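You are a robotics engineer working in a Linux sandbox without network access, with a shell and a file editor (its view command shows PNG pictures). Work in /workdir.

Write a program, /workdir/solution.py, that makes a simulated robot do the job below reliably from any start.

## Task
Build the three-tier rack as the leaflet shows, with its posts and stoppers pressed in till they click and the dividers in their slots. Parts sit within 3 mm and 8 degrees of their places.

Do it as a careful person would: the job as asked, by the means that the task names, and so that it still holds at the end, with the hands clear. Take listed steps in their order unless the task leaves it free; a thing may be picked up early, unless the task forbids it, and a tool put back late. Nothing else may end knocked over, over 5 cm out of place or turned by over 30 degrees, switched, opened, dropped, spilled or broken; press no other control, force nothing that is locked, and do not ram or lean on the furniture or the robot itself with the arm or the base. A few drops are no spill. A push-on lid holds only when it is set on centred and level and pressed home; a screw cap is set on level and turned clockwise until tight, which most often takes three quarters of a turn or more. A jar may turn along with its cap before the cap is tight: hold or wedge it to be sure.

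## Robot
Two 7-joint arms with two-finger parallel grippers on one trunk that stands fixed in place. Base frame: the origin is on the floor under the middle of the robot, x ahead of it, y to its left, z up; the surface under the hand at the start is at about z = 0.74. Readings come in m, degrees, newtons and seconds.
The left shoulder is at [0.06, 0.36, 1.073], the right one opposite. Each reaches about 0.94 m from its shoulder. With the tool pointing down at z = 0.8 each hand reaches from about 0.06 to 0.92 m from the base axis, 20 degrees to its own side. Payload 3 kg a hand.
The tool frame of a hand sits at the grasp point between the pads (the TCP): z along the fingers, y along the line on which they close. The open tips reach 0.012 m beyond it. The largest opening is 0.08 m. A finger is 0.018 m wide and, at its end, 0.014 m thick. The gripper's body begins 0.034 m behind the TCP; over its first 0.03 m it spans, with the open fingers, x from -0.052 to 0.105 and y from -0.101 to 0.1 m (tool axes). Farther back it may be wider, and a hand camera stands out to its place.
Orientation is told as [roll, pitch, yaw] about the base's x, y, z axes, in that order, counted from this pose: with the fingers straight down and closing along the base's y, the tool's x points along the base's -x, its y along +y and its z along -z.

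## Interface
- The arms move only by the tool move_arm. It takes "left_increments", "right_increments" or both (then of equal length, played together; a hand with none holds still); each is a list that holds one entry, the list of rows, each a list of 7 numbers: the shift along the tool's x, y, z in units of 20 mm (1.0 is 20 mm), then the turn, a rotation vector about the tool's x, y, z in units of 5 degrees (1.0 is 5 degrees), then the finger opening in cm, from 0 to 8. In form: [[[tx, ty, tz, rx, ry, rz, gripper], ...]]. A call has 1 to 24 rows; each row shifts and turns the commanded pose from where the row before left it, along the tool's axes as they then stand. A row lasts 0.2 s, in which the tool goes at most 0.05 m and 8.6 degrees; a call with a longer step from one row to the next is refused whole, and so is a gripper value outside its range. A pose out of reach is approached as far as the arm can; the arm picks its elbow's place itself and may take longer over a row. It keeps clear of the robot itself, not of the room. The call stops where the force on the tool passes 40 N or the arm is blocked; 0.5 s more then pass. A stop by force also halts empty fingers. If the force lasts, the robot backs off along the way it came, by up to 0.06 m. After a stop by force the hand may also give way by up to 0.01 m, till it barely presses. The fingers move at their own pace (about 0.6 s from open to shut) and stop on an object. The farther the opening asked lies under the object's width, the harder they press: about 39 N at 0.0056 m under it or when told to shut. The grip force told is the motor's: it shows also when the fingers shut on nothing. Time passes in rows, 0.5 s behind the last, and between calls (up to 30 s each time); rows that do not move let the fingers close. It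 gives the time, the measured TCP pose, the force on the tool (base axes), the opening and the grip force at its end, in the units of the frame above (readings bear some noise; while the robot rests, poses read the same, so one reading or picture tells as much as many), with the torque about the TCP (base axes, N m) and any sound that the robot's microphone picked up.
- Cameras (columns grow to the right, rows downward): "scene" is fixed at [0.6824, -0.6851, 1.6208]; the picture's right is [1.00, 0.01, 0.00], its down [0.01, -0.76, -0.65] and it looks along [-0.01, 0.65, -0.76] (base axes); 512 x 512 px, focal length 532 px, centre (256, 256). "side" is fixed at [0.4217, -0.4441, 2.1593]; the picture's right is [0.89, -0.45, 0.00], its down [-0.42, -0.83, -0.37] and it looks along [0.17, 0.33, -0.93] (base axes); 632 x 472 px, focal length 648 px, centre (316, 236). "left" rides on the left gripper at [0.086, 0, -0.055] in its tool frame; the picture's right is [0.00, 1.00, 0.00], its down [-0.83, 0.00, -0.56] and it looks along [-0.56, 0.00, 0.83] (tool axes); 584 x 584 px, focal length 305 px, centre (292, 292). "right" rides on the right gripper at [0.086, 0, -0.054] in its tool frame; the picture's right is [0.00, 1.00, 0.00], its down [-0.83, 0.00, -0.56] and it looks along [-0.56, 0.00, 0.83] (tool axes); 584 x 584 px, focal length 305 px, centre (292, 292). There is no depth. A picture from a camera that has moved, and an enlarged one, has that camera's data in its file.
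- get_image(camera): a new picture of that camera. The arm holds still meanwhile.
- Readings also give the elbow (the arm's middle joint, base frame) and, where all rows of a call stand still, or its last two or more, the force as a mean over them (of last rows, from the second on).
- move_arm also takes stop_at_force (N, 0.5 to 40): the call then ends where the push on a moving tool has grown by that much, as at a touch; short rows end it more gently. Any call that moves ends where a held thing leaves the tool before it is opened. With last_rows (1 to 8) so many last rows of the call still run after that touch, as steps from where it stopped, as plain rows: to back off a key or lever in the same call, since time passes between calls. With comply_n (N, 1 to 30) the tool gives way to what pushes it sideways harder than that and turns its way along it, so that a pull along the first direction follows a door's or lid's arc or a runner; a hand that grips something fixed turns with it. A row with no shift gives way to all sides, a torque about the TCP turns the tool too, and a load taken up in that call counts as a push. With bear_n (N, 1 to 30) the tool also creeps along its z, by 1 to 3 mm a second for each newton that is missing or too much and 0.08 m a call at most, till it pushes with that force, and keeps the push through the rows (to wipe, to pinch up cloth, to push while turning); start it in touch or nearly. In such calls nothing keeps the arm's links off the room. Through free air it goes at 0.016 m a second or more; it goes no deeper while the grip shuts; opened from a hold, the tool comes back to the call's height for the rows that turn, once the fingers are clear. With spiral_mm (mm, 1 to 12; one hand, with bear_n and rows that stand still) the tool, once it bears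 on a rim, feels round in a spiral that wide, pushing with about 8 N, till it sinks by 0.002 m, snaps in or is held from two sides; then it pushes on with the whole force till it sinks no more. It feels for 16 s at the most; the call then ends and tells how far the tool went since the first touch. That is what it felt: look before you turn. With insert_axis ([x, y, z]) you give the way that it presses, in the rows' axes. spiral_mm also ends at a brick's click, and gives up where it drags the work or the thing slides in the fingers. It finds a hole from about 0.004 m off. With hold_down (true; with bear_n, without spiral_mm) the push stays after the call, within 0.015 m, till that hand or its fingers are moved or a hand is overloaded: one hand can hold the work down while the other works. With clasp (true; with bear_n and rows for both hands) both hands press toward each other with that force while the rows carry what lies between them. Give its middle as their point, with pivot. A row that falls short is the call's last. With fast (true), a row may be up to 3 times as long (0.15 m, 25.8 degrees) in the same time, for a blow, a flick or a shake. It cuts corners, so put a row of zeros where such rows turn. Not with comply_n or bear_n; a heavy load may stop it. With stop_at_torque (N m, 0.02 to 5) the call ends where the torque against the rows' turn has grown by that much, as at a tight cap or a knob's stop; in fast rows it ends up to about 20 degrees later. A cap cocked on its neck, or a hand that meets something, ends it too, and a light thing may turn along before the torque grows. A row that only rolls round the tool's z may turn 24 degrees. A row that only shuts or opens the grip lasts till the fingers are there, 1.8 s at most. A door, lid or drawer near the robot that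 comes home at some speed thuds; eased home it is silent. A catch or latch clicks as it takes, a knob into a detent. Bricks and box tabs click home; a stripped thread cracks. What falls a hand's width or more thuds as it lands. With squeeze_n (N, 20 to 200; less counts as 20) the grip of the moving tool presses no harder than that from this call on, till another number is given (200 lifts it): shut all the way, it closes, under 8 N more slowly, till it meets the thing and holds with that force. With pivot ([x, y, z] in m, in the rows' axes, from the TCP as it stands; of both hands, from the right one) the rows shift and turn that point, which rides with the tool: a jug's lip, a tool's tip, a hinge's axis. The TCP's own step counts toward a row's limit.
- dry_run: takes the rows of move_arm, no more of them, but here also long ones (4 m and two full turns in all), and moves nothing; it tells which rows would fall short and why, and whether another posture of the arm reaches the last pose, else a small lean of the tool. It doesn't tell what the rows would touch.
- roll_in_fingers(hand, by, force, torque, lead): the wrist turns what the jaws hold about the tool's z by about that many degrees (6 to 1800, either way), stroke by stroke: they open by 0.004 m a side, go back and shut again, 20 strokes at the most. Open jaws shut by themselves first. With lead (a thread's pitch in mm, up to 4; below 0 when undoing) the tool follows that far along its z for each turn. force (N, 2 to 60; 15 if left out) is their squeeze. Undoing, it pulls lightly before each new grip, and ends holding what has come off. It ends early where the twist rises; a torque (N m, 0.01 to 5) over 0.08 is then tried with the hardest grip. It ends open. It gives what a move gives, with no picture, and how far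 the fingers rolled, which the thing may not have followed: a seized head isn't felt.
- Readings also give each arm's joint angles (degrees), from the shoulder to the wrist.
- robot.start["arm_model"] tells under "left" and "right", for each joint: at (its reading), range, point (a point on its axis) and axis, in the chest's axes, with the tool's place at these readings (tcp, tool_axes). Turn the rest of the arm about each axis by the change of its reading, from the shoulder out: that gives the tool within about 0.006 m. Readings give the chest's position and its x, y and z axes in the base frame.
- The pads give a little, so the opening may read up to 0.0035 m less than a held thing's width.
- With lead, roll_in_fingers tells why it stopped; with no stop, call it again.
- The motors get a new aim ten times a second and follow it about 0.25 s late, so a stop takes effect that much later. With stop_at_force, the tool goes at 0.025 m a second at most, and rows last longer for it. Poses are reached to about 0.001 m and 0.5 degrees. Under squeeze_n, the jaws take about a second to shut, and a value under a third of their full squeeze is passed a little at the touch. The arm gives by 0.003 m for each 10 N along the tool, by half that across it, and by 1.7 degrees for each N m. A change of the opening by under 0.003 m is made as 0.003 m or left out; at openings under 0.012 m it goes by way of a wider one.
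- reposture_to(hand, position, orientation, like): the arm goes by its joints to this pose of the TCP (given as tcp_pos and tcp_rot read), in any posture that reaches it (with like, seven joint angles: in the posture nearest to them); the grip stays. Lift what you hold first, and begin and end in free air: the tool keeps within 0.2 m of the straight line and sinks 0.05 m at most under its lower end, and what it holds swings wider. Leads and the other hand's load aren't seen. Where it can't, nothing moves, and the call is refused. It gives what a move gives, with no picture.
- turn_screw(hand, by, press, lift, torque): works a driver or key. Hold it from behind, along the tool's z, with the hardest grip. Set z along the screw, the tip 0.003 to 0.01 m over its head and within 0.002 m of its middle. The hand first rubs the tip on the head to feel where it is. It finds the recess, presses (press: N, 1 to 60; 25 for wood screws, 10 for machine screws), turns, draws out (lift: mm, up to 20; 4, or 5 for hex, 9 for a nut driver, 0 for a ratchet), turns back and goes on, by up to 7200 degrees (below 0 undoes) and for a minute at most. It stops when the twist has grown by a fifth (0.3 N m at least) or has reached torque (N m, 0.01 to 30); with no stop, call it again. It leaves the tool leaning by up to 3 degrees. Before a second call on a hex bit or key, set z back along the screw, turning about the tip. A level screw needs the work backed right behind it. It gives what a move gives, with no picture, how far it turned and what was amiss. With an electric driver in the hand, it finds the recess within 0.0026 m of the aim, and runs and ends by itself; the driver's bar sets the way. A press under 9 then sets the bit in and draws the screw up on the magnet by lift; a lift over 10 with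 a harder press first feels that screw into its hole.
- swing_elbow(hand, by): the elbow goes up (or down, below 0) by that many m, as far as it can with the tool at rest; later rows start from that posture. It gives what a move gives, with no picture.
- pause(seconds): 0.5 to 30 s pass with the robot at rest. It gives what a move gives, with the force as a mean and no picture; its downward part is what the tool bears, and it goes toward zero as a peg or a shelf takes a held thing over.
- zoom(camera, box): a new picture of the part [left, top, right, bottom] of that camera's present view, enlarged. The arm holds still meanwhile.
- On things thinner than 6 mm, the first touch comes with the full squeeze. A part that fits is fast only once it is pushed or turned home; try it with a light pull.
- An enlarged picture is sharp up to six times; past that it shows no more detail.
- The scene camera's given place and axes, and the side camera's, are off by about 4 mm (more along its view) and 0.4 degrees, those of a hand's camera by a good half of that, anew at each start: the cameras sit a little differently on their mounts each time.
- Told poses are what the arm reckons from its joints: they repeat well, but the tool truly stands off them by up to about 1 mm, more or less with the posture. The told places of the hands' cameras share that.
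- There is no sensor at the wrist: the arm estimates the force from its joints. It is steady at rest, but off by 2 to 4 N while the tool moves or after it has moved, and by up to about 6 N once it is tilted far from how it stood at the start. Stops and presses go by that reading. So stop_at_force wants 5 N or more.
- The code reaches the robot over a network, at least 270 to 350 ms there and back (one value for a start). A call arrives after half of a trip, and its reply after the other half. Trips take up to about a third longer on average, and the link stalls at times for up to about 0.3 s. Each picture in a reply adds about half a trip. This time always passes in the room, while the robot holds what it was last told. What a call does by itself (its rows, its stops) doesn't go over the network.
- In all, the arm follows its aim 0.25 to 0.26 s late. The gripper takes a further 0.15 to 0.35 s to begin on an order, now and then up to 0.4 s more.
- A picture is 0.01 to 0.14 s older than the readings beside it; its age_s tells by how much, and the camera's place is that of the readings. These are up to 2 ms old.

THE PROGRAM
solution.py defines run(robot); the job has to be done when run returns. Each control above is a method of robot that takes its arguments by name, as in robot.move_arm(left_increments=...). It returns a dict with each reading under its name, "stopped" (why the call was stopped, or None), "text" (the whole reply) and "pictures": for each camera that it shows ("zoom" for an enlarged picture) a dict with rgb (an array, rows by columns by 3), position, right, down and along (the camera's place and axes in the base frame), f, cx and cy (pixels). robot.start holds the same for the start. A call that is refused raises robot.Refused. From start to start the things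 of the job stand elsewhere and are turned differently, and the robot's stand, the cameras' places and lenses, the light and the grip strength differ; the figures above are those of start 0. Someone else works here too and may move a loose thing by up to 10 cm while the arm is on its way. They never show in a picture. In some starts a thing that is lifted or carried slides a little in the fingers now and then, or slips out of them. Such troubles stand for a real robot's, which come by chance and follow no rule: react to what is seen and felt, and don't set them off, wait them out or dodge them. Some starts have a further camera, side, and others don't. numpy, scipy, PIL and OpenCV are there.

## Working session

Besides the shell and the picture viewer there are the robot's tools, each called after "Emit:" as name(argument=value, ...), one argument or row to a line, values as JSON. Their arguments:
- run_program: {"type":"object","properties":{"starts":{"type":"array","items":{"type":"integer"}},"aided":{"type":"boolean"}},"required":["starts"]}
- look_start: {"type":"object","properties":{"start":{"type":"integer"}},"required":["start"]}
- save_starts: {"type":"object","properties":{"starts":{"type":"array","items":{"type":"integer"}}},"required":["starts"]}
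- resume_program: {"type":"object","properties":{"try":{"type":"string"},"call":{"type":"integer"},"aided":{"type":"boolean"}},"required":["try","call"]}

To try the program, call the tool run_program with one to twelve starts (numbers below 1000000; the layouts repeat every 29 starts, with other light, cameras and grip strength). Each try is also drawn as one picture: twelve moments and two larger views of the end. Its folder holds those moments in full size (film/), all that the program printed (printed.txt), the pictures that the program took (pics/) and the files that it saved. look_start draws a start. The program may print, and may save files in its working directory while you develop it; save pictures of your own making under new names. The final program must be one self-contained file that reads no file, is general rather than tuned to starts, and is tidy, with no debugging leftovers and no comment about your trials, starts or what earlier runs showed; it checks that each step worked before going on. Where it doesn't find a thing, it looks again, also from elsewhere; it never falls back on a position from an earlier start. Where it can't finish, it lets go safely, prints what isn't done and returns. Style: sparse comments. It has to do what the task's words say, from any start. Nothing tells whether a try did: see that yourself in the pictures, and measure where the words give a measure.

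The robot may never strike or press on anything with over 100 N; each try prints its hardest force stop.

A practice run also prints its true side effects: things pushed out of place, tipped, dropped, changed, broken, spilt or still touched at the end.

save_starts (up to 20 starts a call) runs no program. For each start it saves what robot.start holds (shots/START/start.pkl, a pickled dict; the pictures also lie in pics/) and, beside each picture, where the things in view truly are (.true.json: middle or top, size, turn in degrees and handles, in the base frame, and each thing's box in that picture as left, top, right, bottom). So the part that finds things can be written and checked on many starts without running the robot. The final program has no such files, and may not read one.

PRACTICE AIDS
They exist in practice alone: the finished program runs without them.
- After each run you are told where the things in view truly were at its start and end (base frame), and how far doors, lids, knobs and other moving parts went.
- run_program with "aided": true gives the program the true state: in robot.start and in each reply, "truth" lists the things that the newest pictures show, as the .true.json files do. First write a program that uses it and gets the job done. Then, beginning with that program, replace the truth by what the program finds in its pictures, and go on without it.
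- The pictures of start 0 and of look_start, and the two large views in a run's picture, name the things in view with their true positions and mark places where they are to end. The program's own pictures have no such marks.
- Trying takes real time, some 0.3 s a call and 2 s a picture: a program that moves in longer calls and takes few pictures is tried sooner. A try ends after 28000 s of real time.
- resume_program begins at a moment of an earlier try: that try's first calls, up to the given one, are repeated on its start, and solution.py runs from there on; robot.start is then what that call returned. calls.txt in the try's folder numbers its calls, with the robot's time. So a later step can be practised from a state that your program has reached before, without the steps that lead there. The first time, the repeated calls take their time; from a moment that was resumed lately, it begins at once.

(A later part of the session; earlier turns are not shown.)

View /workdir/runs/054_start277/film.png

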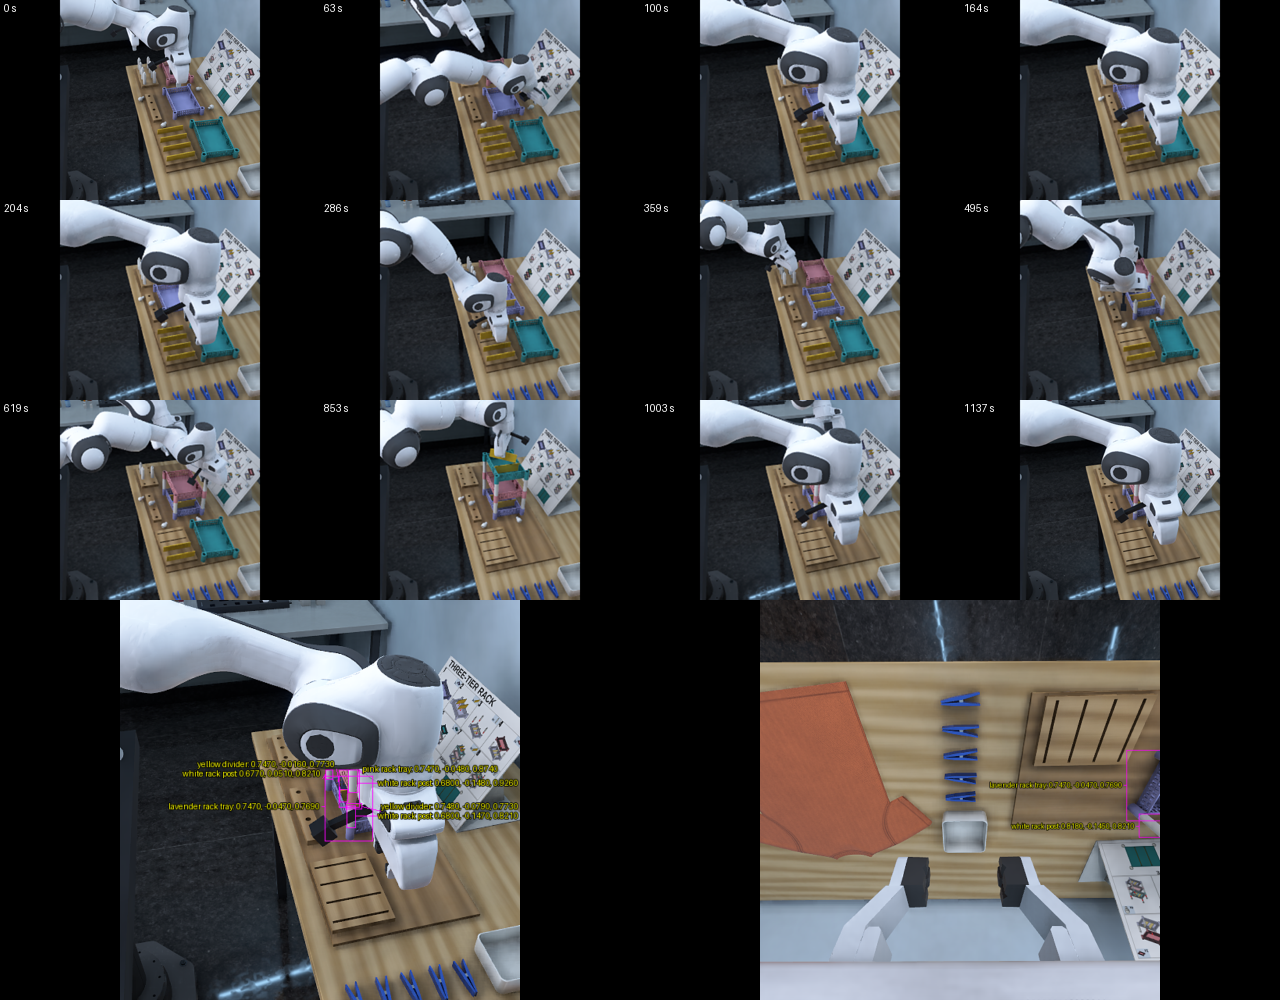

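```bash
cd /workdir && sed -n 1,470p src/60_job.py
```

```text
PEGS = [flat(x, y, TRAY_HEIGHT - PEG) for x, y in SOCKETS]
SEATS = {'divider': [flat(x, 0, 0.004, 90) for x in SLOTS], 'post': PEGS, 'stopper': PEGS, 'tray': [flat(0, 0, TIER)]}
STEPS = [('divider', 'lavender'), ('post', 'lavender'), ('tray', 'lavender'), ('post', 'pink'), ('tray', 'pink'),
         ('divider', 'teal'), ('stopper', 'teal')]
DEPTH = {'divider': 0.036, 'post': PEG, 'stopper': PEG, 'tray': 0.012}
WIDTH = {'divider': (0.002, 0.007), 'post': (0.014, 0.021), 'stopper': (0.014, 0.046), 'tray': (0.0012, 0.008)}
# How a part may have tipped (degrees) and slid down (mm) in the fingers.
SLIPS = {'divider': [(0, 0), (0, 10), (0, 18)], 'post': [(0, 0), (-22, 0), (22, 0), (0, 14)], 'tray': [(0, 0), (0, 12)],
         'stopper': [(0, 0), (-22, 0), (22, 0), (0, 5), (-45, 0), (45, 0), (-22, 5), (22, 5)]}
VIEWS = [(0, -15), (90, 0), (170, 25)]
PECKS = MM * np.array([(0, 0), (0, 1), (0, -1), (0, 0), (1.5, 0), (-1.5, 0),
                       (0, 0), (3.5, 0), (-3.5, 0), (0, 2), (0, -2)])


class GiveUp(Exception):
    """The job cannot be finished."""


class Worker:
    """Moves the arms about the bench, and takes, sets down and fits single parts."""

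    def __init__(self, robot):
        self.arms = self.left, self.right = Arm(robot, 'left'), Arm(robot, 'right')
        self.left.other, self.right.other = self.right, self.left
        self.bench = Bench()

    def room(self, without=None):
        gone = [part for thing in (without, self.left.held, self.right.held) if thing
                for part in self.bench.stack(thing)]
        return Room(self.bench, [thing for thing in self.bench.things if thing not in gone])

    @staticmethod
    def way(arm, goal, room):
        """The stances up and across to above the goal, and those down to it."""
        level = arm.held is not None and arm.held.kind == 'tray'
        legs = room.route(arm, arm.stance, goal, hand_cloud(arm.opening, arm.held, arm.hold), level)
        parts = [legs[:-1], legs[-1:]] if len(legs) > 1 and legs[-1][0, 2] > goal[2] + 0.04 else [legs]
        return [sweep(part, 0.03 if arm.held else 0.045) for part in parts]

    @staticmethod
    def fly(arm, way):
        arm.glide(way[0])
        arm.raise_elbow(0.1 if arm.miss(arm.parked) < 0.02 and not arm.held else 0.008)
        for path in way[1:]:
            arm.go_on(path)

    def park(self, arm):
        arm.untangle()
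        if arm.miss(arm.parked) > 0.02:
            self.fly(arm, self.way(arm, arm.parked, self.room()))

    def travel(self, arm, goal):
        arm.untangle()
        way = self.way(arm, goal, self.room())
        if arm.gap(np.vstack(way)) < 0.02:
            self.park(arm.other)
        self.fly(arm, way)
        if arm.miss(goal) > 0.01:
            raise Shortfall(arm)

    def look(self, arm, point, turn, pitch, distance=0.27):
        room, cloud = self.room(), hand_cloud(0.08)
        stance = arm.aimed(point, -arm.sign * turn, pitch, distance, 22)
        stance[2] = max(stance[2], 0.94)
        for _ in range(100):
            stretch, roll, bend = (value[0] for value in arm.posture(stance)[:3])
            if not 0.38 < stretch < 0.685:
                stance[:2] += 0.005 * np.sign(0.5 - stretch) * unit(stance[:2] - arm.shoulder[:2])
            elif bend < 14 or roll > 100:
                stance[5] *= 0.9
            elif (room.sunk(room.wide, apply(frames(stance)[0], cloud)) > -LIFT
                  or room.sunk(room.broad, arm.forearm(stance)[0]) > -0.08):
                stance[2] += 0.01
        arm.opening = 0.08
        self.travel(arm, stance)
        return arm.shot()

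    def look_round(self, x, y):
        arm = min((arm for arm in self.arms if not arm.held), key=lambda arm: abs(y - arm.shoulder[1]))
        height = max(self.room().top[cell_of(np.array([x, y]))], BOARD)
        return [self.look(arm, (x, y, height), *view) for view in VIEWS]

    def survey(self):
        if RESUME and self.bench.things: return  #D
        bench = self.bench = Bench()
        shots = []
        for x, y in ((0.56, 0.23), (0.66, 0.34), (0.5, 0.14)):
            for arm in self.arms:
                self.travel(arm, np.array([x, arm.sign * y - 0.03, 1.1, 0, 0, 0]))
                shots.append(arm.shot())
            bench.find_trays(shots, 0.15)
            if not bench.missing('tray'):
                break
        else:
            raise Trouble('a tray is not to be seen')
        trays = sorted(bench.things, key=lambda tray: -tray.middle[1])
        for arm, tray in ((self.left, trays[0]), (self.right, trays[2])):
            shots += [self.look(arm, tray.middle - (0.04, 0, 0), *view) for view in VIEWS]
        shots.append(self.look(self.right, trays[1].middle, 170, 25, 0.33))
        drifts = {shot: spread(0.5, 0.04) for shot in shots}
        fit(shots, bench.scene, [resting(thing) for thing in bench.things], (8, 4, 2), drifts, spread(2.5, 0.25))
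        bench.find_standing(shots)
        bench.find_kit()
        if bench.kit is None:
            raise Trouble('the posts and dividers are not to be seen')
        fit(shots, bench.scene, [resting(thing) for thing in bench.things], (4, 2), drifts, spread(2.5, 0.25))
        bench.check_holes(shots)
        bench.find_leaflet(shots)
        bench.find_table(shots)
        bench.find_stoppers(shots)
        note_bench(bench)  #D
        self.search(bench.doubts)

    def search(self, spots):
        """Looks round these spots, and then over the whole table, till every part is found."""
        bench, shots, visited = self.bench, [], []
        spots = list(spots) + [apply(bench.kit.pose, (x, y, 0))[:2] for x in (0.06, 0.24) for y in (0.25, -0.25)]
        most = len(spots) + 4
        while spots and len(visited) < most and any(bench.missing(kind) for kind in COUNTS):
            spot = spots.pop(0)
            if all(np.linalg.norm(np.subtract(spot, other)) > 0.06 for other in visited):
                note('search', np.array(spot), {kind: bench.missing(kind) for kind in COUNTS})  #D
                visited.append(spot)
                shots += self.look_round(*spot)
                dump(f'search{_LOG["pic"]:03d}_{len(visited)}', self, shots[-3:])  #D
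                known = list(bench.things)  #D
                bench.find_missing(shots, spot)
                note_picture('search', shots[-3:], [t for t in bench.things if t not in known], bench.scene)  #D
                for t in bench.things: note('   found', t, t.middle, 'lean', round(lean(t.pose))) if t not in known else None  #D
                spots = bench.doubts[:len(visited) % 2] + spots

    def hunt(self, kind):
        """Looks farther afield if a part of this kind is still missing."""
        for xs, ys in (((-0.02, 0.26), (0, 0.45, -0.45)), ((0.04, 0.17), (0.16, -0.16, 0.36, -0.36))):
            if self.bench.missing(kind):
                self.search([apply(self.bench.kit.pose, (x, y, 0))[:2] for y in ys for x in xs])
        if self.bench.missing(kind):
            raise GiveUp(f'a {kind} is not to be found')

    def review(self):
        """Checks from above that the loose things are where they were, and looks for those that are not."""
        bench = self.bench
        shots = [self.look(self.left if y > 0 else self.right, apply(bench.kit.pose, (0.1, y, 0)), *view, 0.33)
                 for y in (0.25, -0.25, -0.01) for view in VIEWS[:2]]
        note_picture('review', shots[::2], bench.things, bench.scene)  #D
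        studied = {thing: thing.pose for thing in bench.loose(*RADIUS) if thing.failed}
        gone = [thing for thing in bench.loose(*COUNTS) if not bench.confirm(shots, thing)]
        # What was measured from close by stands, unless the part has moved since.
        for thing, frame in studied.items():
            if np.linalg.norm((thing.pose - frame)[:3, 3]) < 9 * MM:
                thing.pose = frame
        for thing in gone:
            if bench.load(thing):
                self.find_rack()
            else:
                bench.things.remove(thing)
        self.search([thing.middle[:2] for thing in gone])

    def find_rack(self):
        self.bench.find_rack(self.look_round(*self.bench.top_tier().middle[:2]))

    def lose(self, thing):
        for part in self.bench.stack(thing):
            self.bench.things.remove(part)
        self.search([thing.middle[:2]])

    def confirm(self, arm, thing):
        shot = arm.shot()
        there = self.bench.confirm([shot], thing)
        note_picture(f'at_{thing.kind}', [shot], [thing], self.bench.scene)  #D
        if not there:
            if self.bench.load(thing):
                self.find_rack()
            else:
                self.lose(thing)
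            raise Trouble(f'the {thing} is not where it was')

    def choose(self, things, ways, goals, before=None, after=None):
        """The best plan for taking one of these things to one of these goals, if there is any."""
        before, best = before or self.room(), None
        for thing in things:
            later = after or (self.room(thing) if thing.kind == 'tray' else before)
            for arm in self.arms:
                extra = 0.0
                if thing.kind == 'post' and thing.upright:
                    # Posts beside the rack go first. The right arm reaches only the nearest, so they are kept for it.
                    extra = (4 * ramp(self.bench.from_rack(thing), 0.05, 0.08) + (arm is self.right)
                             + 20 * max(arm.sign * (other.middle - thing.middle)[1] for other in things))
                limit = best.cost if best else np.inf
                best = planned(arm, thing, ways, goals, before, later, None, limit, extra) or best
        return best

    def grasp(self, plan):
        arm, thing = plan.arm, plan.thing
        note(f'pick {thing} at', thing.middle, arm.side, f'cost {plan.cost:.2f}', st(plan.pick))  #D
        above = 0.06 if thing.kind == 'tray' else 0.045
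        for _ in range(3):
            arm.opening = 0.05 if thing.upright and thing.kind not in RADIUS else 0.08
            self.travel(arm, self.hover(arm, plan.pick, above))
            self.confirm(arm, thing)
            intended = plan.pick
            plan = planned(arm, thing, plan.ways, plan.goals, self.room(), self.room(thing), intended)
            if plan is None:
                thing.failed.append(intended)
                raise Trouble(f'the {thing} does not lie as it seemed')
            if arm.miss(self.hover(arm, plan.pick, above)) < 0.015:
                break
        note('   grip', st(plan.pick), f'{plan.opening:.3f} cost {plan.cost:.2f}')  #D
        thing.failed.append(plan.pick)
        arm.opening = plan.opening
        self.travel(arm, raised(arm.stance, -0.003))
        self.travel(arm, raised(plan.pick, above - 0.003))
        arm.settle(raised(plan.pick, above - 0.012))
        if arm.line(plan.pick, 0.005, stop_at_force=10) and arm.miss(plan.pick) > 4 * MM:
            raise Trouble(f'the fingers met something on the way to the {thing}')
        edgewise = thing.kind == 'divider' and not thing.upright
        if edgewise:
            arm.lower(0.003, 6, 0.001)
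            arm.ease()
        arm.grip(0.0)
        narrowest, widest = (0.033, 0.0415) if edgewise else WIDTH[thing.kind]
        if not narrowest < arm.width < widest:
            raise Trouble(f'the fingers missed the {thing}')
        thing.failed.clear()
        arm.origin = thing.pose
        aside = apply(inverse(arm.tool), plan.pick[:3]) * (1, 0, 1)
        if thing.kind in RADIUS and arm.width < 0.024:
            thing.pose = squared(thing, plan.pick[3])
        self.bench.move(thing, arm.tool @ pose(aside) @ inverse(frames(plan.pick)[0]) @ thing.pose)
        arm.take(thing, plan.opening)

    def pick(self, plan):
        """Lifts a part. If it slides at once, it is let down again to be taken anew."""
        arm = plan.arm
        self.grasp(plan)
        try:
            arm.lift(0.03, 0.008)
        except Trouble:
            if arm.held:
                arm.lower(0.03, 7, 0.003)
                arm.ease()
                arm.release(arm.clearance)
                self.bench.move(plan.thing, arm.origin)
            raise
        return arm

    def hover(self, arm, pick, height):
        """The stance above a grip at which the fingers can stand open."""
        room = self.room()
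        tips = apply(frames(pick)[0], finger_cloud(arm.opening))
        return raised(pick, max(height, room.sunk(room.snug, tips) + 0.005))

    def watch(self, arm, point):
        """Brings the free hand to where its camera sees the other hand's work from the side."""
        helper, room = arm.other, self.room()
        helper.opening = 0.08
        stances = [helper.aimed(point, yaw, slope - 56, distance) for yaw in range(0, 360, 15)
                   for slope in (20, 30, 40) for distance in (0.26, 0.32, 0.4, 0.5, 0.6)]
        stances = np.vstack([helper.stance, helper.unwound(np.array(stances))])
        cameras = frames(stances) @ helper.mount
        sight = point - cameras[:, :3, 3]
        distance = np.linalg.norm(sight, axis=1)
        costs = (0.5 * helper.strain(stances) + 4 * distance + 4 * (1 - np.abs(unit(sight) @ arm.tool[:3, 1]))
                 + np.minimum(np.abs(stances - helper.stance) @ LIKENESS / 6, 0.5)
                 + 5 * arm.hides(point + 0.012 * np.vstack([np.eye(3), -np.eye(3)]), cameras[:, :3, 3]))
        if self.bench.leaflet and arm.held.colour == 'white':
            # A white part shows badly against the leaflet.
            back = inverse(self.bench.leaflet.pose)
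            costs += 0.7 * np.isfinite(LEAFLET.entry(apply(back, point), unit(sight) @ back[:3, :3].T))
        costs[(unit(sight) * cameras[:, :3, 2]).sum(1) < 0.95] = np.inf
        for k in np.argsort(costs)[:np.isfinite(costs).sum()]:
            if (np.isfinite(costs[k]) and helper.gap(stances[k]) > 0.03 and room.in_sight(cameras[k, :3, 3], point)
                    and room.sunk(room.wide, apply(frames(stances[k])[0], hand_cloud(0.08))) < -LIFT
                    and room.sunk(room.broad, helper.forearm(stances[k])[0]) < -0.08):
                way = self.way(helper, stances[k], room)
                if helper.gap(np.vstack(way)) < 0.01:
                    continue
                note(f'   watch {k} cost {costs[k]:.2f}', st(stances[k]))  #D
                try:
                    if helper.miss(stances[k]) > 5 * MM:
                        self.fly(helper, way)
                    return True
                except Shortfall:
                    note('   SHORTFALL')  #D
                    costs[np.abs(stances - stances[k]) @ LIKENESS < 5] = np.inf
        note('   no watch')  #D
        return False

    def inspect(self, arm, tier, point, watched):
        """Measures how the held part lies in the fingers, and where the tier stands."""
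        thing, bench = arm.held, self.bench
        shots = [arm.shot()]
        if watched:
            shots.append(arm.other.shot(point, 0.16 if thing.kind in RADIUS else 0.3))
        play = spread((4, 0.2, 4), (0.1, 8, 0.1)) if thing.kind == 'divider' else spread((4, 0.6, 4), (1.5, 8, 1.5))
        former, results = tier.pose, []
        dump(f'insp{_LOG["pic"] + 1:03d}', self, shots)  #D
        for tipped, slid in SLIPS[thing.kind]:
            thing.pose = pose(-slid * MM * UP) @ arm.tool @ pose(turn=spin([0, tipped * DEG, 0])) @ arm.hold
            for shot in shots:
                shot.drift = np.eye(4)
            groups = [Loose([thing], arm.tool, play), Loose(bench.stack(tier), former, spread((4, 4, 0), (0, 0, 2)))]
            drifts = {shot: spread(1.5, 0.2) for shot in shots}
            quality = fit(shots, bench.scene, groups, (10, 6, 3, 2, 2), drifts, faint=True)
            note('   inspect', [(str(t), q[0], round(q[1], 2)) for t, q in quality.items()][:2], 'held', twist(inverse(arm.tool) @ thing.pose @ inverse(arm.hold)), 'tier', twist(inverse(former) @ tier.pose), 'drift', *[twist(sh.drift) for sh in shots])  #D
            if not tipped and not slid: note_picture(f'insp_{thing.kind}', shots, list(quality), bench.scene, True)  #D
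            results.append((quality[thing][1], thing.pose, quality[tier][1], tier.pose))
            bench.move(tier, former)
            if quality[thing][1] > 0.85:
                break
        share, thing.pose, tier_share, frame = max(results, key=lambda result: result[0] + 0.3 * result[2])
        if tier_share < 0.35:
            self.find_rack()
            raise Trouble(f'the {tier} is not where it was')
        if share < 0.25:
            raise Trouble(f'the {thing} does not lie in the fingers as expected')
        bench.move_rack(tier, frame)
        arm.take(thing, arm.clearance)

    def aim(self, arm, goals):
        _, stance, goal = setting(arm, arm.hold, arm.clearance, goals, self.room(), arm.stance[3], slack=SLACK)
        if goal is None:
            raise Trouble(f'the {arm.held} cannot be set down as it is held')
        note('   aim', st(stance), round(_, 1))  #D
        return stance, goal

    def lay(self, arm, goals):
        """Sets the held part down on the table."""
        thing = arm.held
        stance, goal = self.aim(arm, goals)
        self.travel(arm, raised(stance, 0.025))
        arm.settle(raised(stance, 0.018))
        arm.line(raised(stance, -0.003), 0.003, stop_at_force=7)
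        arm.ease()
        arm.release(arm.clearance)
        self.bench.move(thing, goal)
        thing.laid.append(thing.middle)
        arm.lift(0.035)
        self.travel(arm, raised(stance, 0.05))
        arm.opening = 0.08
        self.travel(arm, raised(stance, 0.06))
        self.confirm(arm, thing)

    def draw_in(self, arm):
        """Carries a part low to behind the holders, from where it would not roll off the table."""
        room, cloud, best = self.room(), hand_cloud(arm.opening, arm.held, arm.hold), (np.inf, None)
        for x, y, kept in itertools.product((0.13, 0.17), np.arange(-0.34, 0.35, 0.04), (0, 1)):
            stance = np.append(apply(self.bench.kit.pose, (x, y, 0))[:2], arm.stance[2:] * (1, 1, 1, kept))
            stance[2] += max(room.sunk(room.wide, carried(stance, cloud)[0]) + LIFT, 0)
            cost = arm.strain(stance, 0.1)[0] + 10 * np.linalg.norm((stance - arm.stance)[:3])
            if (cost < best[0] and room.clears(arm, stance).all()
                    and np.vstack(self.way(arm, stance, room))[:, 2].max() < BOARD + 0.11):
                best = cost, stance
        note('   draw in', round(float(best[0]), 1), best[1] is not None and st(best[1]))  #D
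        if best[1] is not None:
            self.travel(arm, best[1])

    def drag(self, arm, thing, press, shift):
        """Slides a part along under the shut fingers."""
        arm.opening = 0.0
        self.travel(arm, raised(press, 0.03))
        arm.settle(raised(press, 0.012))
        arm.line(raised(press, -0.012), 0.002, stop_at_force=7)
        start = raised(arm.stance, -2.5 * MM)
        arm.follow(np.vstack([arm.stance, paced([start, start + np.pad(shift, (0, 3))], 0.005)]), stop_at_force=20)
        self.bench.move(thing, pose((arm.stance - start)[:3] * (1, 1, 0)) @ thing.pose)
        arm.lift(0.04)
        self.lose(thing)

    def slide(self, arm, grip, opening, *shifts):
        """Slides the rack over the board."""
        base = self.bench.tray(TRAYS[0])
        arm.opening = opening
        self.travel(arm, backed(grip, 0.06))
        arm.settle(backed(grip, 0.04))
        if not arm.line(grip, 0.005, stop_at_force=10) or arm.miss(grip) < 4 * MM:
            arm.grip(0.0)
            start = arm.stance
            if arm.width > WIDTH['tray'][0]:
                arm.follow(paced(start + np.pad(shifts, ((1, 0), (0, 3))), 0.004), stop_at_force=15)
            arm.release(opening)
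            self.bench.move(base, pose((arm.stance - start)[:3] * (1, 1, 0)) @ base.pose)
        arm.line(backed(arm.stance, 0.06), 0.01)
        self.find_rack()

    def pass_over(self, giver, goals):
        """The other hand takes a divider by its faces from the hand that holds it by its edges."""
        taker, thing = giver.other, giver.held
        meeting = handover(giver, goals, self.room())
        if meeting is None:
            raise Trouble('the divider cannot be passed to the other hand')
        mine, its, hold = meeting
        self.park(taker)
        self.travel(giver, mine)
        taker.opening = 0.05
        self.fly(taker, self.way(taker, backed(its, 0.16), self.room()))
        taker.settle(backed(its, 0.05))
        thing.pose = giver.tool @ inverse(frames(mine)[0]) @ frames(its)[0] @ hold
        shots = [taker.shot(), giver.shot()]
        group = Loose([thing], giver.tool, spread((4, 1, 3), (3, 6, 2)))
        before = thing.pose  #D
        share = fit(shots, self.bench.scene, [group], (8, 4, 2), {shot: spread(1, 0.2) for shot in shots})[thing][1]
        note('   pass', round(share, 2), twist(inverse(before) @ thing.pose))  #D
        note_picture('pass', shots, [thing], self.bench.scene)  #D
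        giver.take(thing, 0.056)
        its = stance_of(thing.pose @ inverse(hold), its[3])
        taker.opening = 0.02
        try:
            taker.settle(backed(its, 0.03))
            if share < 0.3 or taker.line(its, 0.005, stop_at_force=10) and taker.miss(its) > 4 * MM:
                raise Trouble('the other hand does not get to the divider')
            giver.held = None
            taker.grip(0.0)
            if WIDTH['divider'][0] < taker.width < WIDTH['divider'][1]:
                taker.take(thing, 0.02)
                taker.origin = giver.origin
                giver.release(0.056)
            else:
                taker.release(0.02)
                giver.held = thing
                raise Trouble('the other hand missed the divider')
        finally:
            free = giver if taker.held or taker.dropped else taker
            free.line(backed(free.stance, 0.16))
            self.park(free)
        return taker

    def place(self, arm, goals, tier):
        """Fits the held part to its seat on a tier of the rack."""
        thing = arm.held
        first, goal = self.aim(arm, goals)
        seat, depth = inverse(tier.pose) @ goal, DEPTH[thing.kind]

        def stance(height, offset=(0, 0)):
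            return stance_of(tier.pose @ seat @ pose((*offset, height)) @ inverse(arm.hold), first[3])

        def height():
            return thing.pose[2, 3] - (tier.pose @ seat)[2, 3]

        self.travel(arm, stance(depth + LIFT))
        point = goal[:3, 3] + UP * (depth + LIFT)
        watched = self.watch(arm, point)
        for offset in PECKS:
            for _ in range(0 if offset.any() else 3):
                if arm.miss(stance(depth + LIFT)) > 5 * MM:
                    arm.settle(stance(depth + LIFT))
                self.inspect(arm, tier, point, watched)
                if self.room().crowding(stance(0), 2 * RADIUS.get(thing.kind, 0))[0] > 2 * SLACK:
                    raise Trouble(f'the {thing} has turned in the fingers')
                if arm.miss(stance(depth + LIFT)) < 5 * MM:
                    break
            arm.settle(stance(depth + 0.005, offset))
            arm.line(stance(-0.005, offset), 0.0025, stop_at_force=7)
            note(f'   down to {height() * 1000:.1f} mm, aside', mm(thing.pose[:2, 3] - (tier.pose @ seat)[:2, 3]))  #D
            if arm.clicked or height() < (PEG / 2 if thing.kind in RADIUS else 3.5 * MM):
                break
            arm.lift(depth + 0.007 - height(), 0.008)
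        else:
            raise Trouble(f'the {thing} does not go into its place')
        if thing.kind in RADIUS:
            arm.press()
            note(f'   pressed to {height() * 1000:.1f} mm, clicked', arm.clicked)  #D
            if not arm.clicked:
                raise Trouble(f'the {thing} does not click')
        self.leave(arm, tier, tier.pose @ seat)
        if thing.kind not in RADIUS:
            shots = [arm.shot()] + ([arm.other.shot(point, 0.3)] if watched else [])
            if not self.seated(shots, thing) and not self.seated(self.look_round(*thing.middle[:2]), thing):
```

```bash
cd /workdir && sed -n 471,923p src/60_job.py
```

```text
                self.lose(thing)
                raise Trouble(f'the {thing} does not sit in its place')

    @staticmethod
    def leave(arm, tier, seat):
        thing = arm.held
        arm.ease()
        arm.release(arm.clearance)
        thing.pose, thing.tray = seat, tier
        arm.lift(0.045, 0.012)

    def press_in(self, thing, tier, seat):
        """Presses home a part that has fallen into its socket, where it may have clicked already."""
        plan = self.choose([thing], grips, None)
        if plan is None:
            raise Trouble(f'the {thing} in the socket is out of reach')
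        self.grasp(plan)
        plan.arm.press()
        note(f'   pressed in to {(thing.pose[2, 3] - seat[2, 3]) * 1000:.1f} mm, clicked', plan.arm.clicked)  #D
        if not plan.arm.clicked and thing.pose[2, 3] - seat[2, 3] > 3.5 * MM:
            raise Trouble(f'the {thing} does not click')
        self.leave(plan.arm, tier, seat)

    def seated(self, shots, thing):
        """Whether the pictures show a part on its seat."""
        tier, seat, middle = thing.tray, thing.pose, thing.middle
        groups = [Loose([thing], seat, spread(3, 3)), Loose([tier], tier.pose, spread(0, 0))]
        drifts = {shot: spread(3, 0.3) for shot in shots}
        seen, share = fit(shots, self.bench.scene, groups, (9, 5, 3, 2), drifts, faint=True)[thing]
        note('   seated', thing, seen, round(share, 2), twist(inverse(seat) @ thing.pose))  #D
        note_picture(f'done_{thing.kind}', shots, [thing, tier], self.bench.scene, True)  #D
        shift, turn = np.linalg.norm(thing.middle - middle), Rotation.from_matrix(thing.pose[:3, :3] @ seat[:3, :3].T)
        thing.pose = seat
        return seen > 10 and share > 0.4 and shift < 2.6 * MM and turn.magnitude() < 2.7 * DEG


class Job(Worker):
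    """Decides what goes where and when."""

    site = None

    def effort(self, frame):
        """How hard the sockets of a base standing here are to reach, infinite unless all are over the board."""
        sockets = apply(frame, [seat[:3, 3] for seat in PEGS])[:, :2]
        if lean(frame) > 2 or frame[2, 3] > BOARD + 4 * MM or any(self.bench.ground(x, y) != BOARD for x, y in sockets):
            return np.inf
        reach = np.min([np.linalg.norm(sockets - arm.shoulder[:2], axis=1) for arm in self.arms], axis=0)
        return ((np.maximum(reach - 0.76, 0) / 0.08) ** 2).sum()

    def covered(self, frame, size=(0.135, 0.105)):
        return [stopper for stopper in self.bench.loose('stopper')
                if (np.abs(apply(inverse(frame), stopper.middle)[:2]) < size).all()]

    def toil(self, stopper, room=None):
        """How hard a stopper is to take."""
        plan = self.choose([stopper], seizes, None, room)
        return plan.cost if plan else np.inf

    def places(self, room, xs, ys, yaws):
        """Those of these places on the board where the base has room, each with its effort."""
        for x, y, yaw in itertools.product(xs, ys, yaws):
            frame = self.bench.kit.pose @ flat(x, y, 0, yaw)
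            outline = apply(frame, CLOUDS['tray']) * (1, 1, 0) + UP * BOARD
            if room.sunk(room.snug, outline) < MM and np.isfinite(self.effort(frame)):
                yield self.effort(frame) + (room.sunk(room.wide, outline) > 0.02), frame

    def choose_site(self):
        """Where the rack is within reach and clear of the stoppers that cannot be taken yet."""
        bench = self.bench
        base, stoppers = bench.tray(TRAYS[0]), bench.loose('stopper')
        room = Room(bench, [thing for thing in bench.things if thing not in bench.stack(base) + stoppers])
        stuck = {stopper: 2 if np.isfinite(self.toil(stopper, self.room(base))) else 8
                 for stopper in stoppers if np.isinf(self.toil(stopper))}
        sites = [(effort + 1.5 + 0.7 * len(self.covered(frame)), frame)
                 for effort, frame in self.places(room, (0.1125, 0.125, 0.14, 0.16), np.arange(-8, 9, 2) / 100, [90])]
        best = np.inf, base.pose
        for cost, frame in sorted(sites + [(self.effort(base.pose), base.pose)], key=lambda site: site[0]):
            if cost < best[0]:
                cost += 3 * abs(apply(inverse(bench.kit.pose), frame[:3, 3])[1])
                cost += sum(worth for stopper, worth in stuck.items()
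                            if np.isinf(self.toil(stopper, self.finished(frame, [stopper]))))
                best = min(best, (cost, frame), key=lambda site: site[0])
        note('site', round(self.effort(base.pose), 2), list(stuck.values()), round(best[0], 2), best[1][:2, 3])  #D
        return best[1]

    def finished(self, site, parts):
        """The room as it will be when only these parts are left to fit."""
        top = site @ flat(0, 0, 2 * TIER)
        rack = [Thing('tray', '', top)] + [Thing('divider', '', top @ seat) for seat in SEATS['divider']]
        return Room(self.bench, rack + parts)

    def spots(self, thing, later):
        """The roomiest level places where a small part may lie from now on."""
        top, kit = np.maximum(self.room(thing).top, later.top), self.bench.kit.pose
        size = 0.02 if thing.kind == 'stopper' else 0.04
        even = (cv2.dilate(top, disc(size + 0.008)) - top < MM) & (top - cv2.erode(top, disc(0.7 * size)) < MM)
        even &= (top < np.minimum(self.bench.heights([]), HOLDER) + MM) & (cv2.erode(self.bench.bare, disc(0.014)) > 0)
        grid = np.array(list(itertools.product(np.arange(-0.06, 0.23, 0.005), np.arange(-0.35, 0.355, 0.005), [0])))
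        holes = POST_HOLES + STOPPER_HOLES + [(x + cm / 100, y) for x, y in DIVIDER_HOLES for cm in range(-6, 7)]
        solid = np.linalg.norm(grid[:, None, :2] - np.array(holes), axis=2).min(1) > 0.021
        spots = apply(kit, grid[solid])
        spots[:, 2] = top[cell_of(spots)]
        spots = spots[even[cell_of(spots)]]
        around = sum(cv2.blur(top, (size, size)) for size in (41, 161))[cell_of(spots)] - 1.5 * spots[:, 2]
        behind, before = [], []
        for spot in spots[np.argsort(around + 0.1 * spots[:, 0])]:
            chosen = before if self.bench.in_front(spot) else behind
            if all(np.linalg.norm(spot - other) > 0.06 for other in chosen):
                chosen.append(spot)
        return [spot + UP * (RADIUS.get(thing.kind, 0) + MM) for spot in behind[:8] + before[:10]]

    def relay(self, things, sockets, later, below=np.inf):
        """Lays one of these round parts where it goes better to one of the sockets, if that can be done."""
        kind, goals, easiest = things[0].kind, [], self.choose(things, seizes, None)
        if easiest is None:
            return False
        manners, slant = [(0, 90, 0), (4 * MM, 90, 3)], lean(easiest.thing.pose)
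        if slant > 140:
            # A stopper that stands on its head is only tipped so far that it falls on its side.
            manners.append((4 * MM, 112, 5))
        elif kind == 'stopper' and slant > 60:
            manners += [(1.5 * MM, tipped, 1) for tipped in (73, 81, 100, 110) if abs(tipped - slant) < 8]
        for spot, bearing in itertools.product(self.spots(easiest.thing, later), range(-20, 340, 30)):
            ghost = lying(kind, spot, bearing)
            onward = self.choose([ghost], grips, sockets, later, later)
            cost = min(onward.cost, 7) if onward else 8 + self.toil(ghost, later)
            if cost < below:
                tried = sum(np.linalg.norm(spot - place) < 0.03 for place in easiest.thing.laid)
                cost = 2 * (cost + tried) + 5 * abs(spot[1] - easiest.thing.middle[1]) + 3 * self.bench.in_front(spot)
                goals += [(lying(kind, spot + rise * UP, bearing, tipped).pose, cost + extra)
                          for rise, tipped, extra in manners]
        plan = goals and (self.choose([easiest.thing], seizes, goals) or self.choose(things, seizes, goals))
        note('relay', kind, len(goals), sorted(round(float(c) / 2, 1) for _, c in goals[::len(manners)])[:8], plan and round(plan.cost, 1))  #D
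        if plan:
            self.lay(self.pick(plan), goals)
        return bool(plan)

    def work_free(self, thing):
        """Drags a part that no grip fits one stroke toward where there is more room, if that can be done."""
        room, shell = self.room(thing), CLOUDS[thing.kind]
        core = apply(thing.pose, shell - np.clip(shell - shell.mean(0), -0.003, 0.003))
        around = cv2.blur(room.top, (101, 101)) + cv2.blur(room.wide, (15, 15))
        inside = cv2.erode(self.bench.bare, disc(0.04))
        moves = []
        for bearing in range(0, 360, 15):
            shifts = np.arange(31)[:, None] * 0.005 * flat(0, 0, 0, bearing)[:3, 0]
            under = room.top[cell_of(core + shifts[:, None])]
            caught = (under > core[:, 2] + 2 * MM).sum(1)
            for k in (4, 6, 9, 14, 22, 30):
                ghost = moved(thing, shifts[k])
                if caught[:k + 1].max() == caught[0] and inside[cell_of(ghost.middle)]:
                    gain = around[cell_of(thing.middle)] - around[cell_of(ghost.middle)]
                    toil = self.toil(ghost, room) + 3 * (np.ptp(under[k]) > 3 * MM)
                    moves.append((min(toil, 10) + k / 30 - 60 * gain, shifts[k]))
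        note('work free', thing, len(moves), [(round(float(c), 1), mm(s)[:2]) for c, s in sorted(moves, key=lambda m: m[0])[:8]])  #D
        for cost, shift in sorted(moves, key=lambda move: move[0])[:30]:
            if thing.kind in RADIUS:
                # A round part soon rolls out from under the fingers.
                shift = shift * 0.024 / max(np.linalg.norm(np.cross(shift, thing.pose[:3, 2])), 0.024)
            ways = [(*dragged(arm, thing, shift, room), arm) for arm in self.arms]
            _, press, arm = min(ways, key=lambda way: way[0])
            if press is not None and cost < 9:
                note('   drag', arm.side, st(press), mm(shift))  #D
                self.drag(arm, thing, press, shift)
                return True
        return False

    def retreats(self, thing, others):
        """How the rack can slide away from a part, the best first: a cost, a corner on the way and the whole shift."""
        bench, lane, found = self.bench, Room(self.bench, others), {}
        base, gap, axes = bench.tray(TRAYS[0]), bench.from_rack(thing), (0, 90, 180, 270)
        outline = apply(base.pose, CLOUDS['tray']) * (1, 1, 0) + UP * BOARD

        def strokes(start, nearest, bearings):
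            for bearing in bearings:
                least = nearest
                for length in np.arange(0.01, 0.2, 0.015):
                    end = start + length * (bench.kit.pose @ flat(0, 0, 0, bearing))[:3, 0]
                    later = bench.from_rack(moved(thing, -end))
                    least = min(least, later)
                    if not least or later > 0.13 or lane.sunk(lane.tight, outline + end) > MM:
                        break
                    yield end, least

        for corner, close in [(np.zeros(3), gap), *strokes(np.zeros(3), gap, axes)]:
            for shift, closest in strokes(corner, close, axes if corner.any() else (*range(0, 360, 15), 85, 275)):
                if bench.from_rack(moved(thing, -shift)) > gap + 0.02:
                    cost = (self.effort(pose(shift) @ base.pose) + 100 * (gap - closest) + corner.any()
                            + 12 * (np.linalg.norm(corner) + np.linalg.norm(shift - corner))
                            + sum(ramp(bench.from_rack(moved(part, -shift)), 0.08, 0.04) for part in others))
                    key = tuple(np.rint(shift / 0.01))
                    if cost < found.get(key, [np.inf])[0]:
                        found[key] = cost, corner, shift
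        return sorted(found.values(), key=lambda retreat: retreat[0])

    def give_room(self, thing):
        """Slides the rack aside if it is what keeps the hands from a part. It is held low so that it cannot tip."""
        bench, before = self.bench, self.room()
        base, best = bench.tray(TRAYS[0]), None
        rack, limit = bench.stack(base), 14
        others = [part for part in bench.things if part not in rack + [thing]]
        posts = [part for part in bench.load(base) if part.kind == 'post']
        for cost, corner, shift in self.retreats(thing, others):
            if cost + 1 > limit:
                break
            after = Room(bench, others + [thing] + [moved(part, shift) for part in rack])
            cost += self.toil(thing, after)
            if cost < limit:
                plan = self.choose([base], grips, [(pose(shift) @ base.pose, 0)], before)
                ways = [(0, plan.pick, plan.arm, plan.opening)] if plan else []
                ways += [(*towed(arm, posts, shift, before, after), arm, 0.04) for arm in self.arms if posts]
                for _, grip, arm, opening in sorted(ways, key=lambda way: way[0])[:1]:
                    if grip is not None:
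                        best, limit = (arm, grip, opening, corner, shift), cost
        note('give room', thing, best and (round(limit, 1), best[0].side, round(best[0].strain(best[1])[0], 1), st(best[1]), mm(best[3]), mm(best[4])))  #D
        if best:
            self.slide(*best)
            self.lose(thing)
        return bool(best)

    def unslot(self, thing):
        """Takes out a divider to make room round a part that fell into its tray."""
        bench, tier = self.bench, self.bench.top_tier()
        holes = [goal for hole in bench.free_holes('divider') for goal in alike('divider', hole)]
        if bench.from_rack(thing) or thing.middle[2] < tier.pose[2, 3] or not holes:
            return False
        for divider in sorted(bench.load(tier), key=lambda part: np.linalg.norm(part.middle - thing.middle)):
            plan = divider.kind == 'divider' and self.choose([divider], grips, holes)
            if plan:
                divider.tray = None
                self.lay(self.pick(plan), holes)
                return True
        return False

    def free_one(self, things, attempt=0):
        remedies = [self.give_room, self.work_free, self.unslot][::-1 if attempt % 3 == 2 else 1]
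        return any(remedy(thing) for remedy in remedies for thing in things)

    def fallen(self, kind):
        """The parts of a kind that lie on their side, or only those that lie in the rack if there are any."""
        things = [thing for thing in self.bench.loose(kind) if not thing.upright and kind != 'tray']
        return [thing for thing in things if not self.bench.from_rack(thing)] or things

    def clear_stoppers(self):
        """Moves the stoppers that lie on an edge or that the rack would box in. Gives those that cannot be moved."""
        stoppers, stuck = sorted(self.bench.loose('stopper'), key=self.bench.margin), []
        sockets = [goal for seat in PEGS for goal in alike('stopper', self.site @ flat(0, 0, 2 * TIER) @ seat)]
        boxed = [part for part in self.fallen('divider') + self.fallen('post') if np.isinf(self.toil(part))]
        for stopper in stoppers:
            later = self.toil(stopper, self.finished(self.site, stoppers))
            needed = (np.isinf(later) or self.bench.margin(stopper) < 7 * MM
                      or self.off_site() and stopper in self.covered(self.site)
                      or any(np.linalg.norm(part.middle - stopper.middle) < 0.1 for part in boxed)
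                      or any(stopper in self.covered(tray.pose, (0.09, 0.06)) for tray in self.bench.loose('tray')))
            if needed or later > 2.5 and not stopper.laid and self.toil(stopper) < later - 1:
                others = [other for other in stoppers if other is not stopper]
                if not self.relay([stopper], sockets, self.finished(self.site, others)) and needed:
                    stuck.append(stopper)
        return stuck

    def pull_in(self, stopper):
        """Drags a stopper that would be hard to take even from an empty table, before the rack grows taller."""
        return self.toil(stopper, Room(self.bench, [stopper])) > 8 and self.work_free(stopper)

    def off_site(self):
        shift = inverse(self.site) @ self.bench.tray(TRAYS[0]).pose
        return np.linalg.norm(shift[:3, 3]) > 0.008 or abs(wrap(heading(shift[:3, 0]), 180)) > 4

    def move_base(self, goals):
        plan = self.choose([self.bench.tray(TRAYS[0])], grips, goals) if goals else None
        if plan:
            self.lay(self.pick(plan), goals)
        return plan is not None

    def make_way(self, stopper):
        """Sets the base aside if it is what keeps the hands from a stopper."""
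        bench = self.bench
        base, goals = bench.tray(TRAYS[0]), []
        if np.isfinite(self.toil(stopper)) or np.isinf(self.toil(stopper, self.room(base))):
            return False
        grid = np.arange(0.1, 0.21, 0.0125), np.arange(-12, 13, 2) / 100, (0, 45, 90, 135)
        places = [(2 + effort / 10, frame) for effort, frame in self.places(self.room(base), *grid)]
        places += [(0, self.site)] * (not self.covered(self.site))
        others = [thing for thing in bench.things if thing not in bench.stack(base)]
        for cost, frame in places:
            cost += self.toil(stopper, Room(bench, others + [Thing('tray', '', frame)]))
            goals += alike('tray', frame, cost) if np.isfinite(cost) else []
        note('make way', len(places), len(goals))  #D
        return self.move_base(goals)

    def set_base(self):
        self.site = self.choose_site()
        for _ in range(5):
            stuck = self.clear_stoppers()
            if not any(np.isfinite(self.toil(stopper)) or self.make_way(stopper) for stopper in stuck):
                break
        if self.off_site() and not self.covered(self.site):
            self.move_base(alike('tray', self.site))

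    def open_seats(self, kind, tier):
        """The poses of the seats that are still empty, the farthest first."""
        seats = [tier.pose @ seat for seat in SEATS[kind]]
        filled = [part.pose[:3, 3] for part in self.bench.load(tier)]
        seats = [seat for seat in seats if all(np.linalg.norm(place - seat[:3, 3]) > 0.01 for place in filled)]
        return sorted(seats, key=lambda seat: -np.linalg.norm(seat[:3, 3] - self.left.shoulder))

    def fetch(self, kind, tier, goals):
        """Takes up a part in such a way that it can go to one of the goals."""
        things = self.bench.loose(kind)
        if kind == 'tray':
            things = [thing for thing in things if TRAYS.index(thing.colour) == TRAYS.index(tier.colour) + 1]
        if not things:
            raise Trouble(f'a {kind} has gone out of sight')
        fallen = [thing for thing in self.fallen(kind) if kind != 'stopper' or not self.bench.from_rack(thing)]
        plan = self.choose(fallen, seizes, None) if kind == 'divider' else None
        if plan:
            return self.pick(plan)
        # The dividers next to the rack go first, as it will soon stand in their way.
        nearest = [min(things, key=self.bench.from_rack)] * (kind == 'divider')
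        for group in (fallen, nearest, things):
            group = [thing for thing in group if thing.upright or kind != 'divider']
            for _ in range(4 * bool(group)):
                plan = self.choose(group, grips, goals)
                loose = [thing for thing in group if kind in RADIUS and not (plan and thing.upright)]
                if plan and (plan.cost < 4.5 or plan.thing.upright) or not loose:
                    break
                later = self.room(loose[0] if len(loose) == 1 else None)
                if not self.relay(loose, goals, later, plan.cost - 1 if plan else np.inf):
                    break
            else:
                plan = self.choose(group, grips, goals)
            if plan:
                return self.pick(plan)
        if not self.free_one(self.fallen(kind)):
            any(map(self.give_room, [thing for thing in things if thing.upright]))
        raise Trouble(f'no {kind} can be brought to its place')

    def fill(self, kind, colour):
        """Fits one more part of a kind to the tier of this colour."""
        bench = self.bench
        self.hunt('tray')
        if not bench.loose(kind):
            self.hunt(kind)
        base, tier = bench.tray(TRAYS[0]), bench.tray(colour)
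        arm = next((arm for arm in self.arms if arm.held), None)
        if not arm or arm.held is base or arm.held.kind != kind:
            if arm:
                self.put_back(arm)
            for thing, seat in itertools.product(bench.loose(kind), self.open_seats(kind, tier)):
                if kind in RADIUS and (np.abs(thing.pose - seat)[:3, 3] < (4 * MM, 4 * MM, PEG)).all():
                    return self.press_in(thing, tier, seat)
            if not bench.load(base):
                self.set_base()
            if kind == 'post' and len(self.open_seats(kind, tier)) == len(PEGS):
                # What has got beside the rack meanwhile is out of reach once the posts stand.
                self.review()
            self.site, arm = base.pose, None
            for _ in range(0 if kind == 'stopper' else 4):
                if not any(map(self.pull_in, self.clear_stoppers())):
                    break
            for attempt in range(8):
                if self.choose(self.fallen(kind), seizes, None) or not self.free_one(self.fallen(kind), attempt):
                    break
        seats = self.open_seats(kind, tier)
        note('STEP', kind, colour, seats[0][:3, 3])  #D
        order = {'post': 10, 'divider': 2}.get(kind, 0)
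        goals = [goal for k, seat in enumerate(seats) for goal in alike(kind, seat, order * k)]
        arm = arm or self.fetch(kind, tier, goals)
        if kind == 'divider' and arm.width > 0.02:
            arm = self.pass_over(arm, goals)
        if kind == 'stopper' and bench.in_front(arm.held.middle):
            self.draw_in(arm)
        return self.place(arm, goals, tier)

    def put_back(self, arm):
        """Sets the held part down where it came from, in its holder, or else on a free spot."""
        thing = arm.held
        goals = [(arm.origin, 0.0)]
        goals += [goal for hole in self.bench.free_holes(thing.kind) for goal in alike(thing.kind, hole, 2)]
        lowest = thing.middle[2] - apply(thing.pose, CLOUDS[thing.kind])[:, 2].min() - RADIUS.get(thing.kind, 0)
        goals += [(pose(spot + UP * lowest - thing.middle) @ thing.pose, 20) for spot in self.spots(thing, self.room())]
        self.lay(arm, goals)

    def recover(self, afresh):
        """Lifts the hands clear and finds what was dropped. Afresh, it also empties them and checks the table."""
        for arm in self.arms:
            if not arm.held and arm.opening < 0.01:
                arm.release(min(max(arm.clearance, arm.width + 0.012), 0.08))
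            room = self.room()
            depth = room.sunk(room.wide, apply(arm.tool, hand_cloud(arm.opening, arm.held, arm.hold))) + LIFT
            if depth > 0:
                arm.follow(paced([arm.stance, raised(arm.stance, min(depth, 0.04))], 0.01))
        for arm in self.arms:
            thing, arm.dropped = arm.dropped, None
            if thing:
                self.lose(thing)
            if arm.held and afresh:
                self.put_back(arm)
        if afresh and self.bench.kit:
            self.review()

    def persist(self, step, *arguments):
        for attempt in range(9):
            try:
                if attempt:
                    self.recover(attempt % 3 == 0)
                return step(*arguments)
            except (Trouble, ValueError) as trouble:
                reason = trouble
                print(f'Trying again, as {trouble}.')
                note('TROUBLE', trouble, '' if isinstance(trouble, Trouble) else __import__('traceback').format_exc())  #D
                dump(f'trouble{self.left.time:04.0f}', self)  #D
        raise GiveUp(reason)

    def unfinished(self):
        return [(kind, colour) for kind, colour in STEPS
                if self.bench.tray(colour) is None or self.open_seats(kind, self.bench.tray(colour))]

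    def build(self):
        self.persist(self.survey)
        for _ in range(40):
            if not self.unfinished():
                return
            dump(f'job{self.left.time:04.0f}', self)  #D
            self.persist(self.fill, *self.unfinished()[0])
        raise GiveUp('the parts do not stay in place')

    def withdraw(self):
        """Sets down whatever is still held, and takes the hands away."""
        for arm, attempt in itertools.product(self.arms, range(3)):
            try:
                if arm.held and attempt < 2:
                    self.put_back(arm)
                elif arm.held:
                    arm.lower(arm.stance[2] - TABLE, 7, 0.005)
                if arm.opening < 0.01:
                    arm.release(min(arm.width + 0.012, 0.08))
                self.park(arm)
            except Trouble as trouble:
                print(f'While clearing up, {trouble}.')


def run(robot):
    #F job = Job(robot)
    job = resumed(robot) or Job(robot)  #D
    try:
        job.build()
        print('The rack is built.')
    except GiveUp as reason:
        missing = ', '.join(f'a {kind} on the {colour} tray' for kind, colour in job.unfinished())
        print(f'The rack is not finished, as {reason}. Still missing: {missing}.')
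        note('GIVEUP', reason)  #D
    job.withdraw()
```

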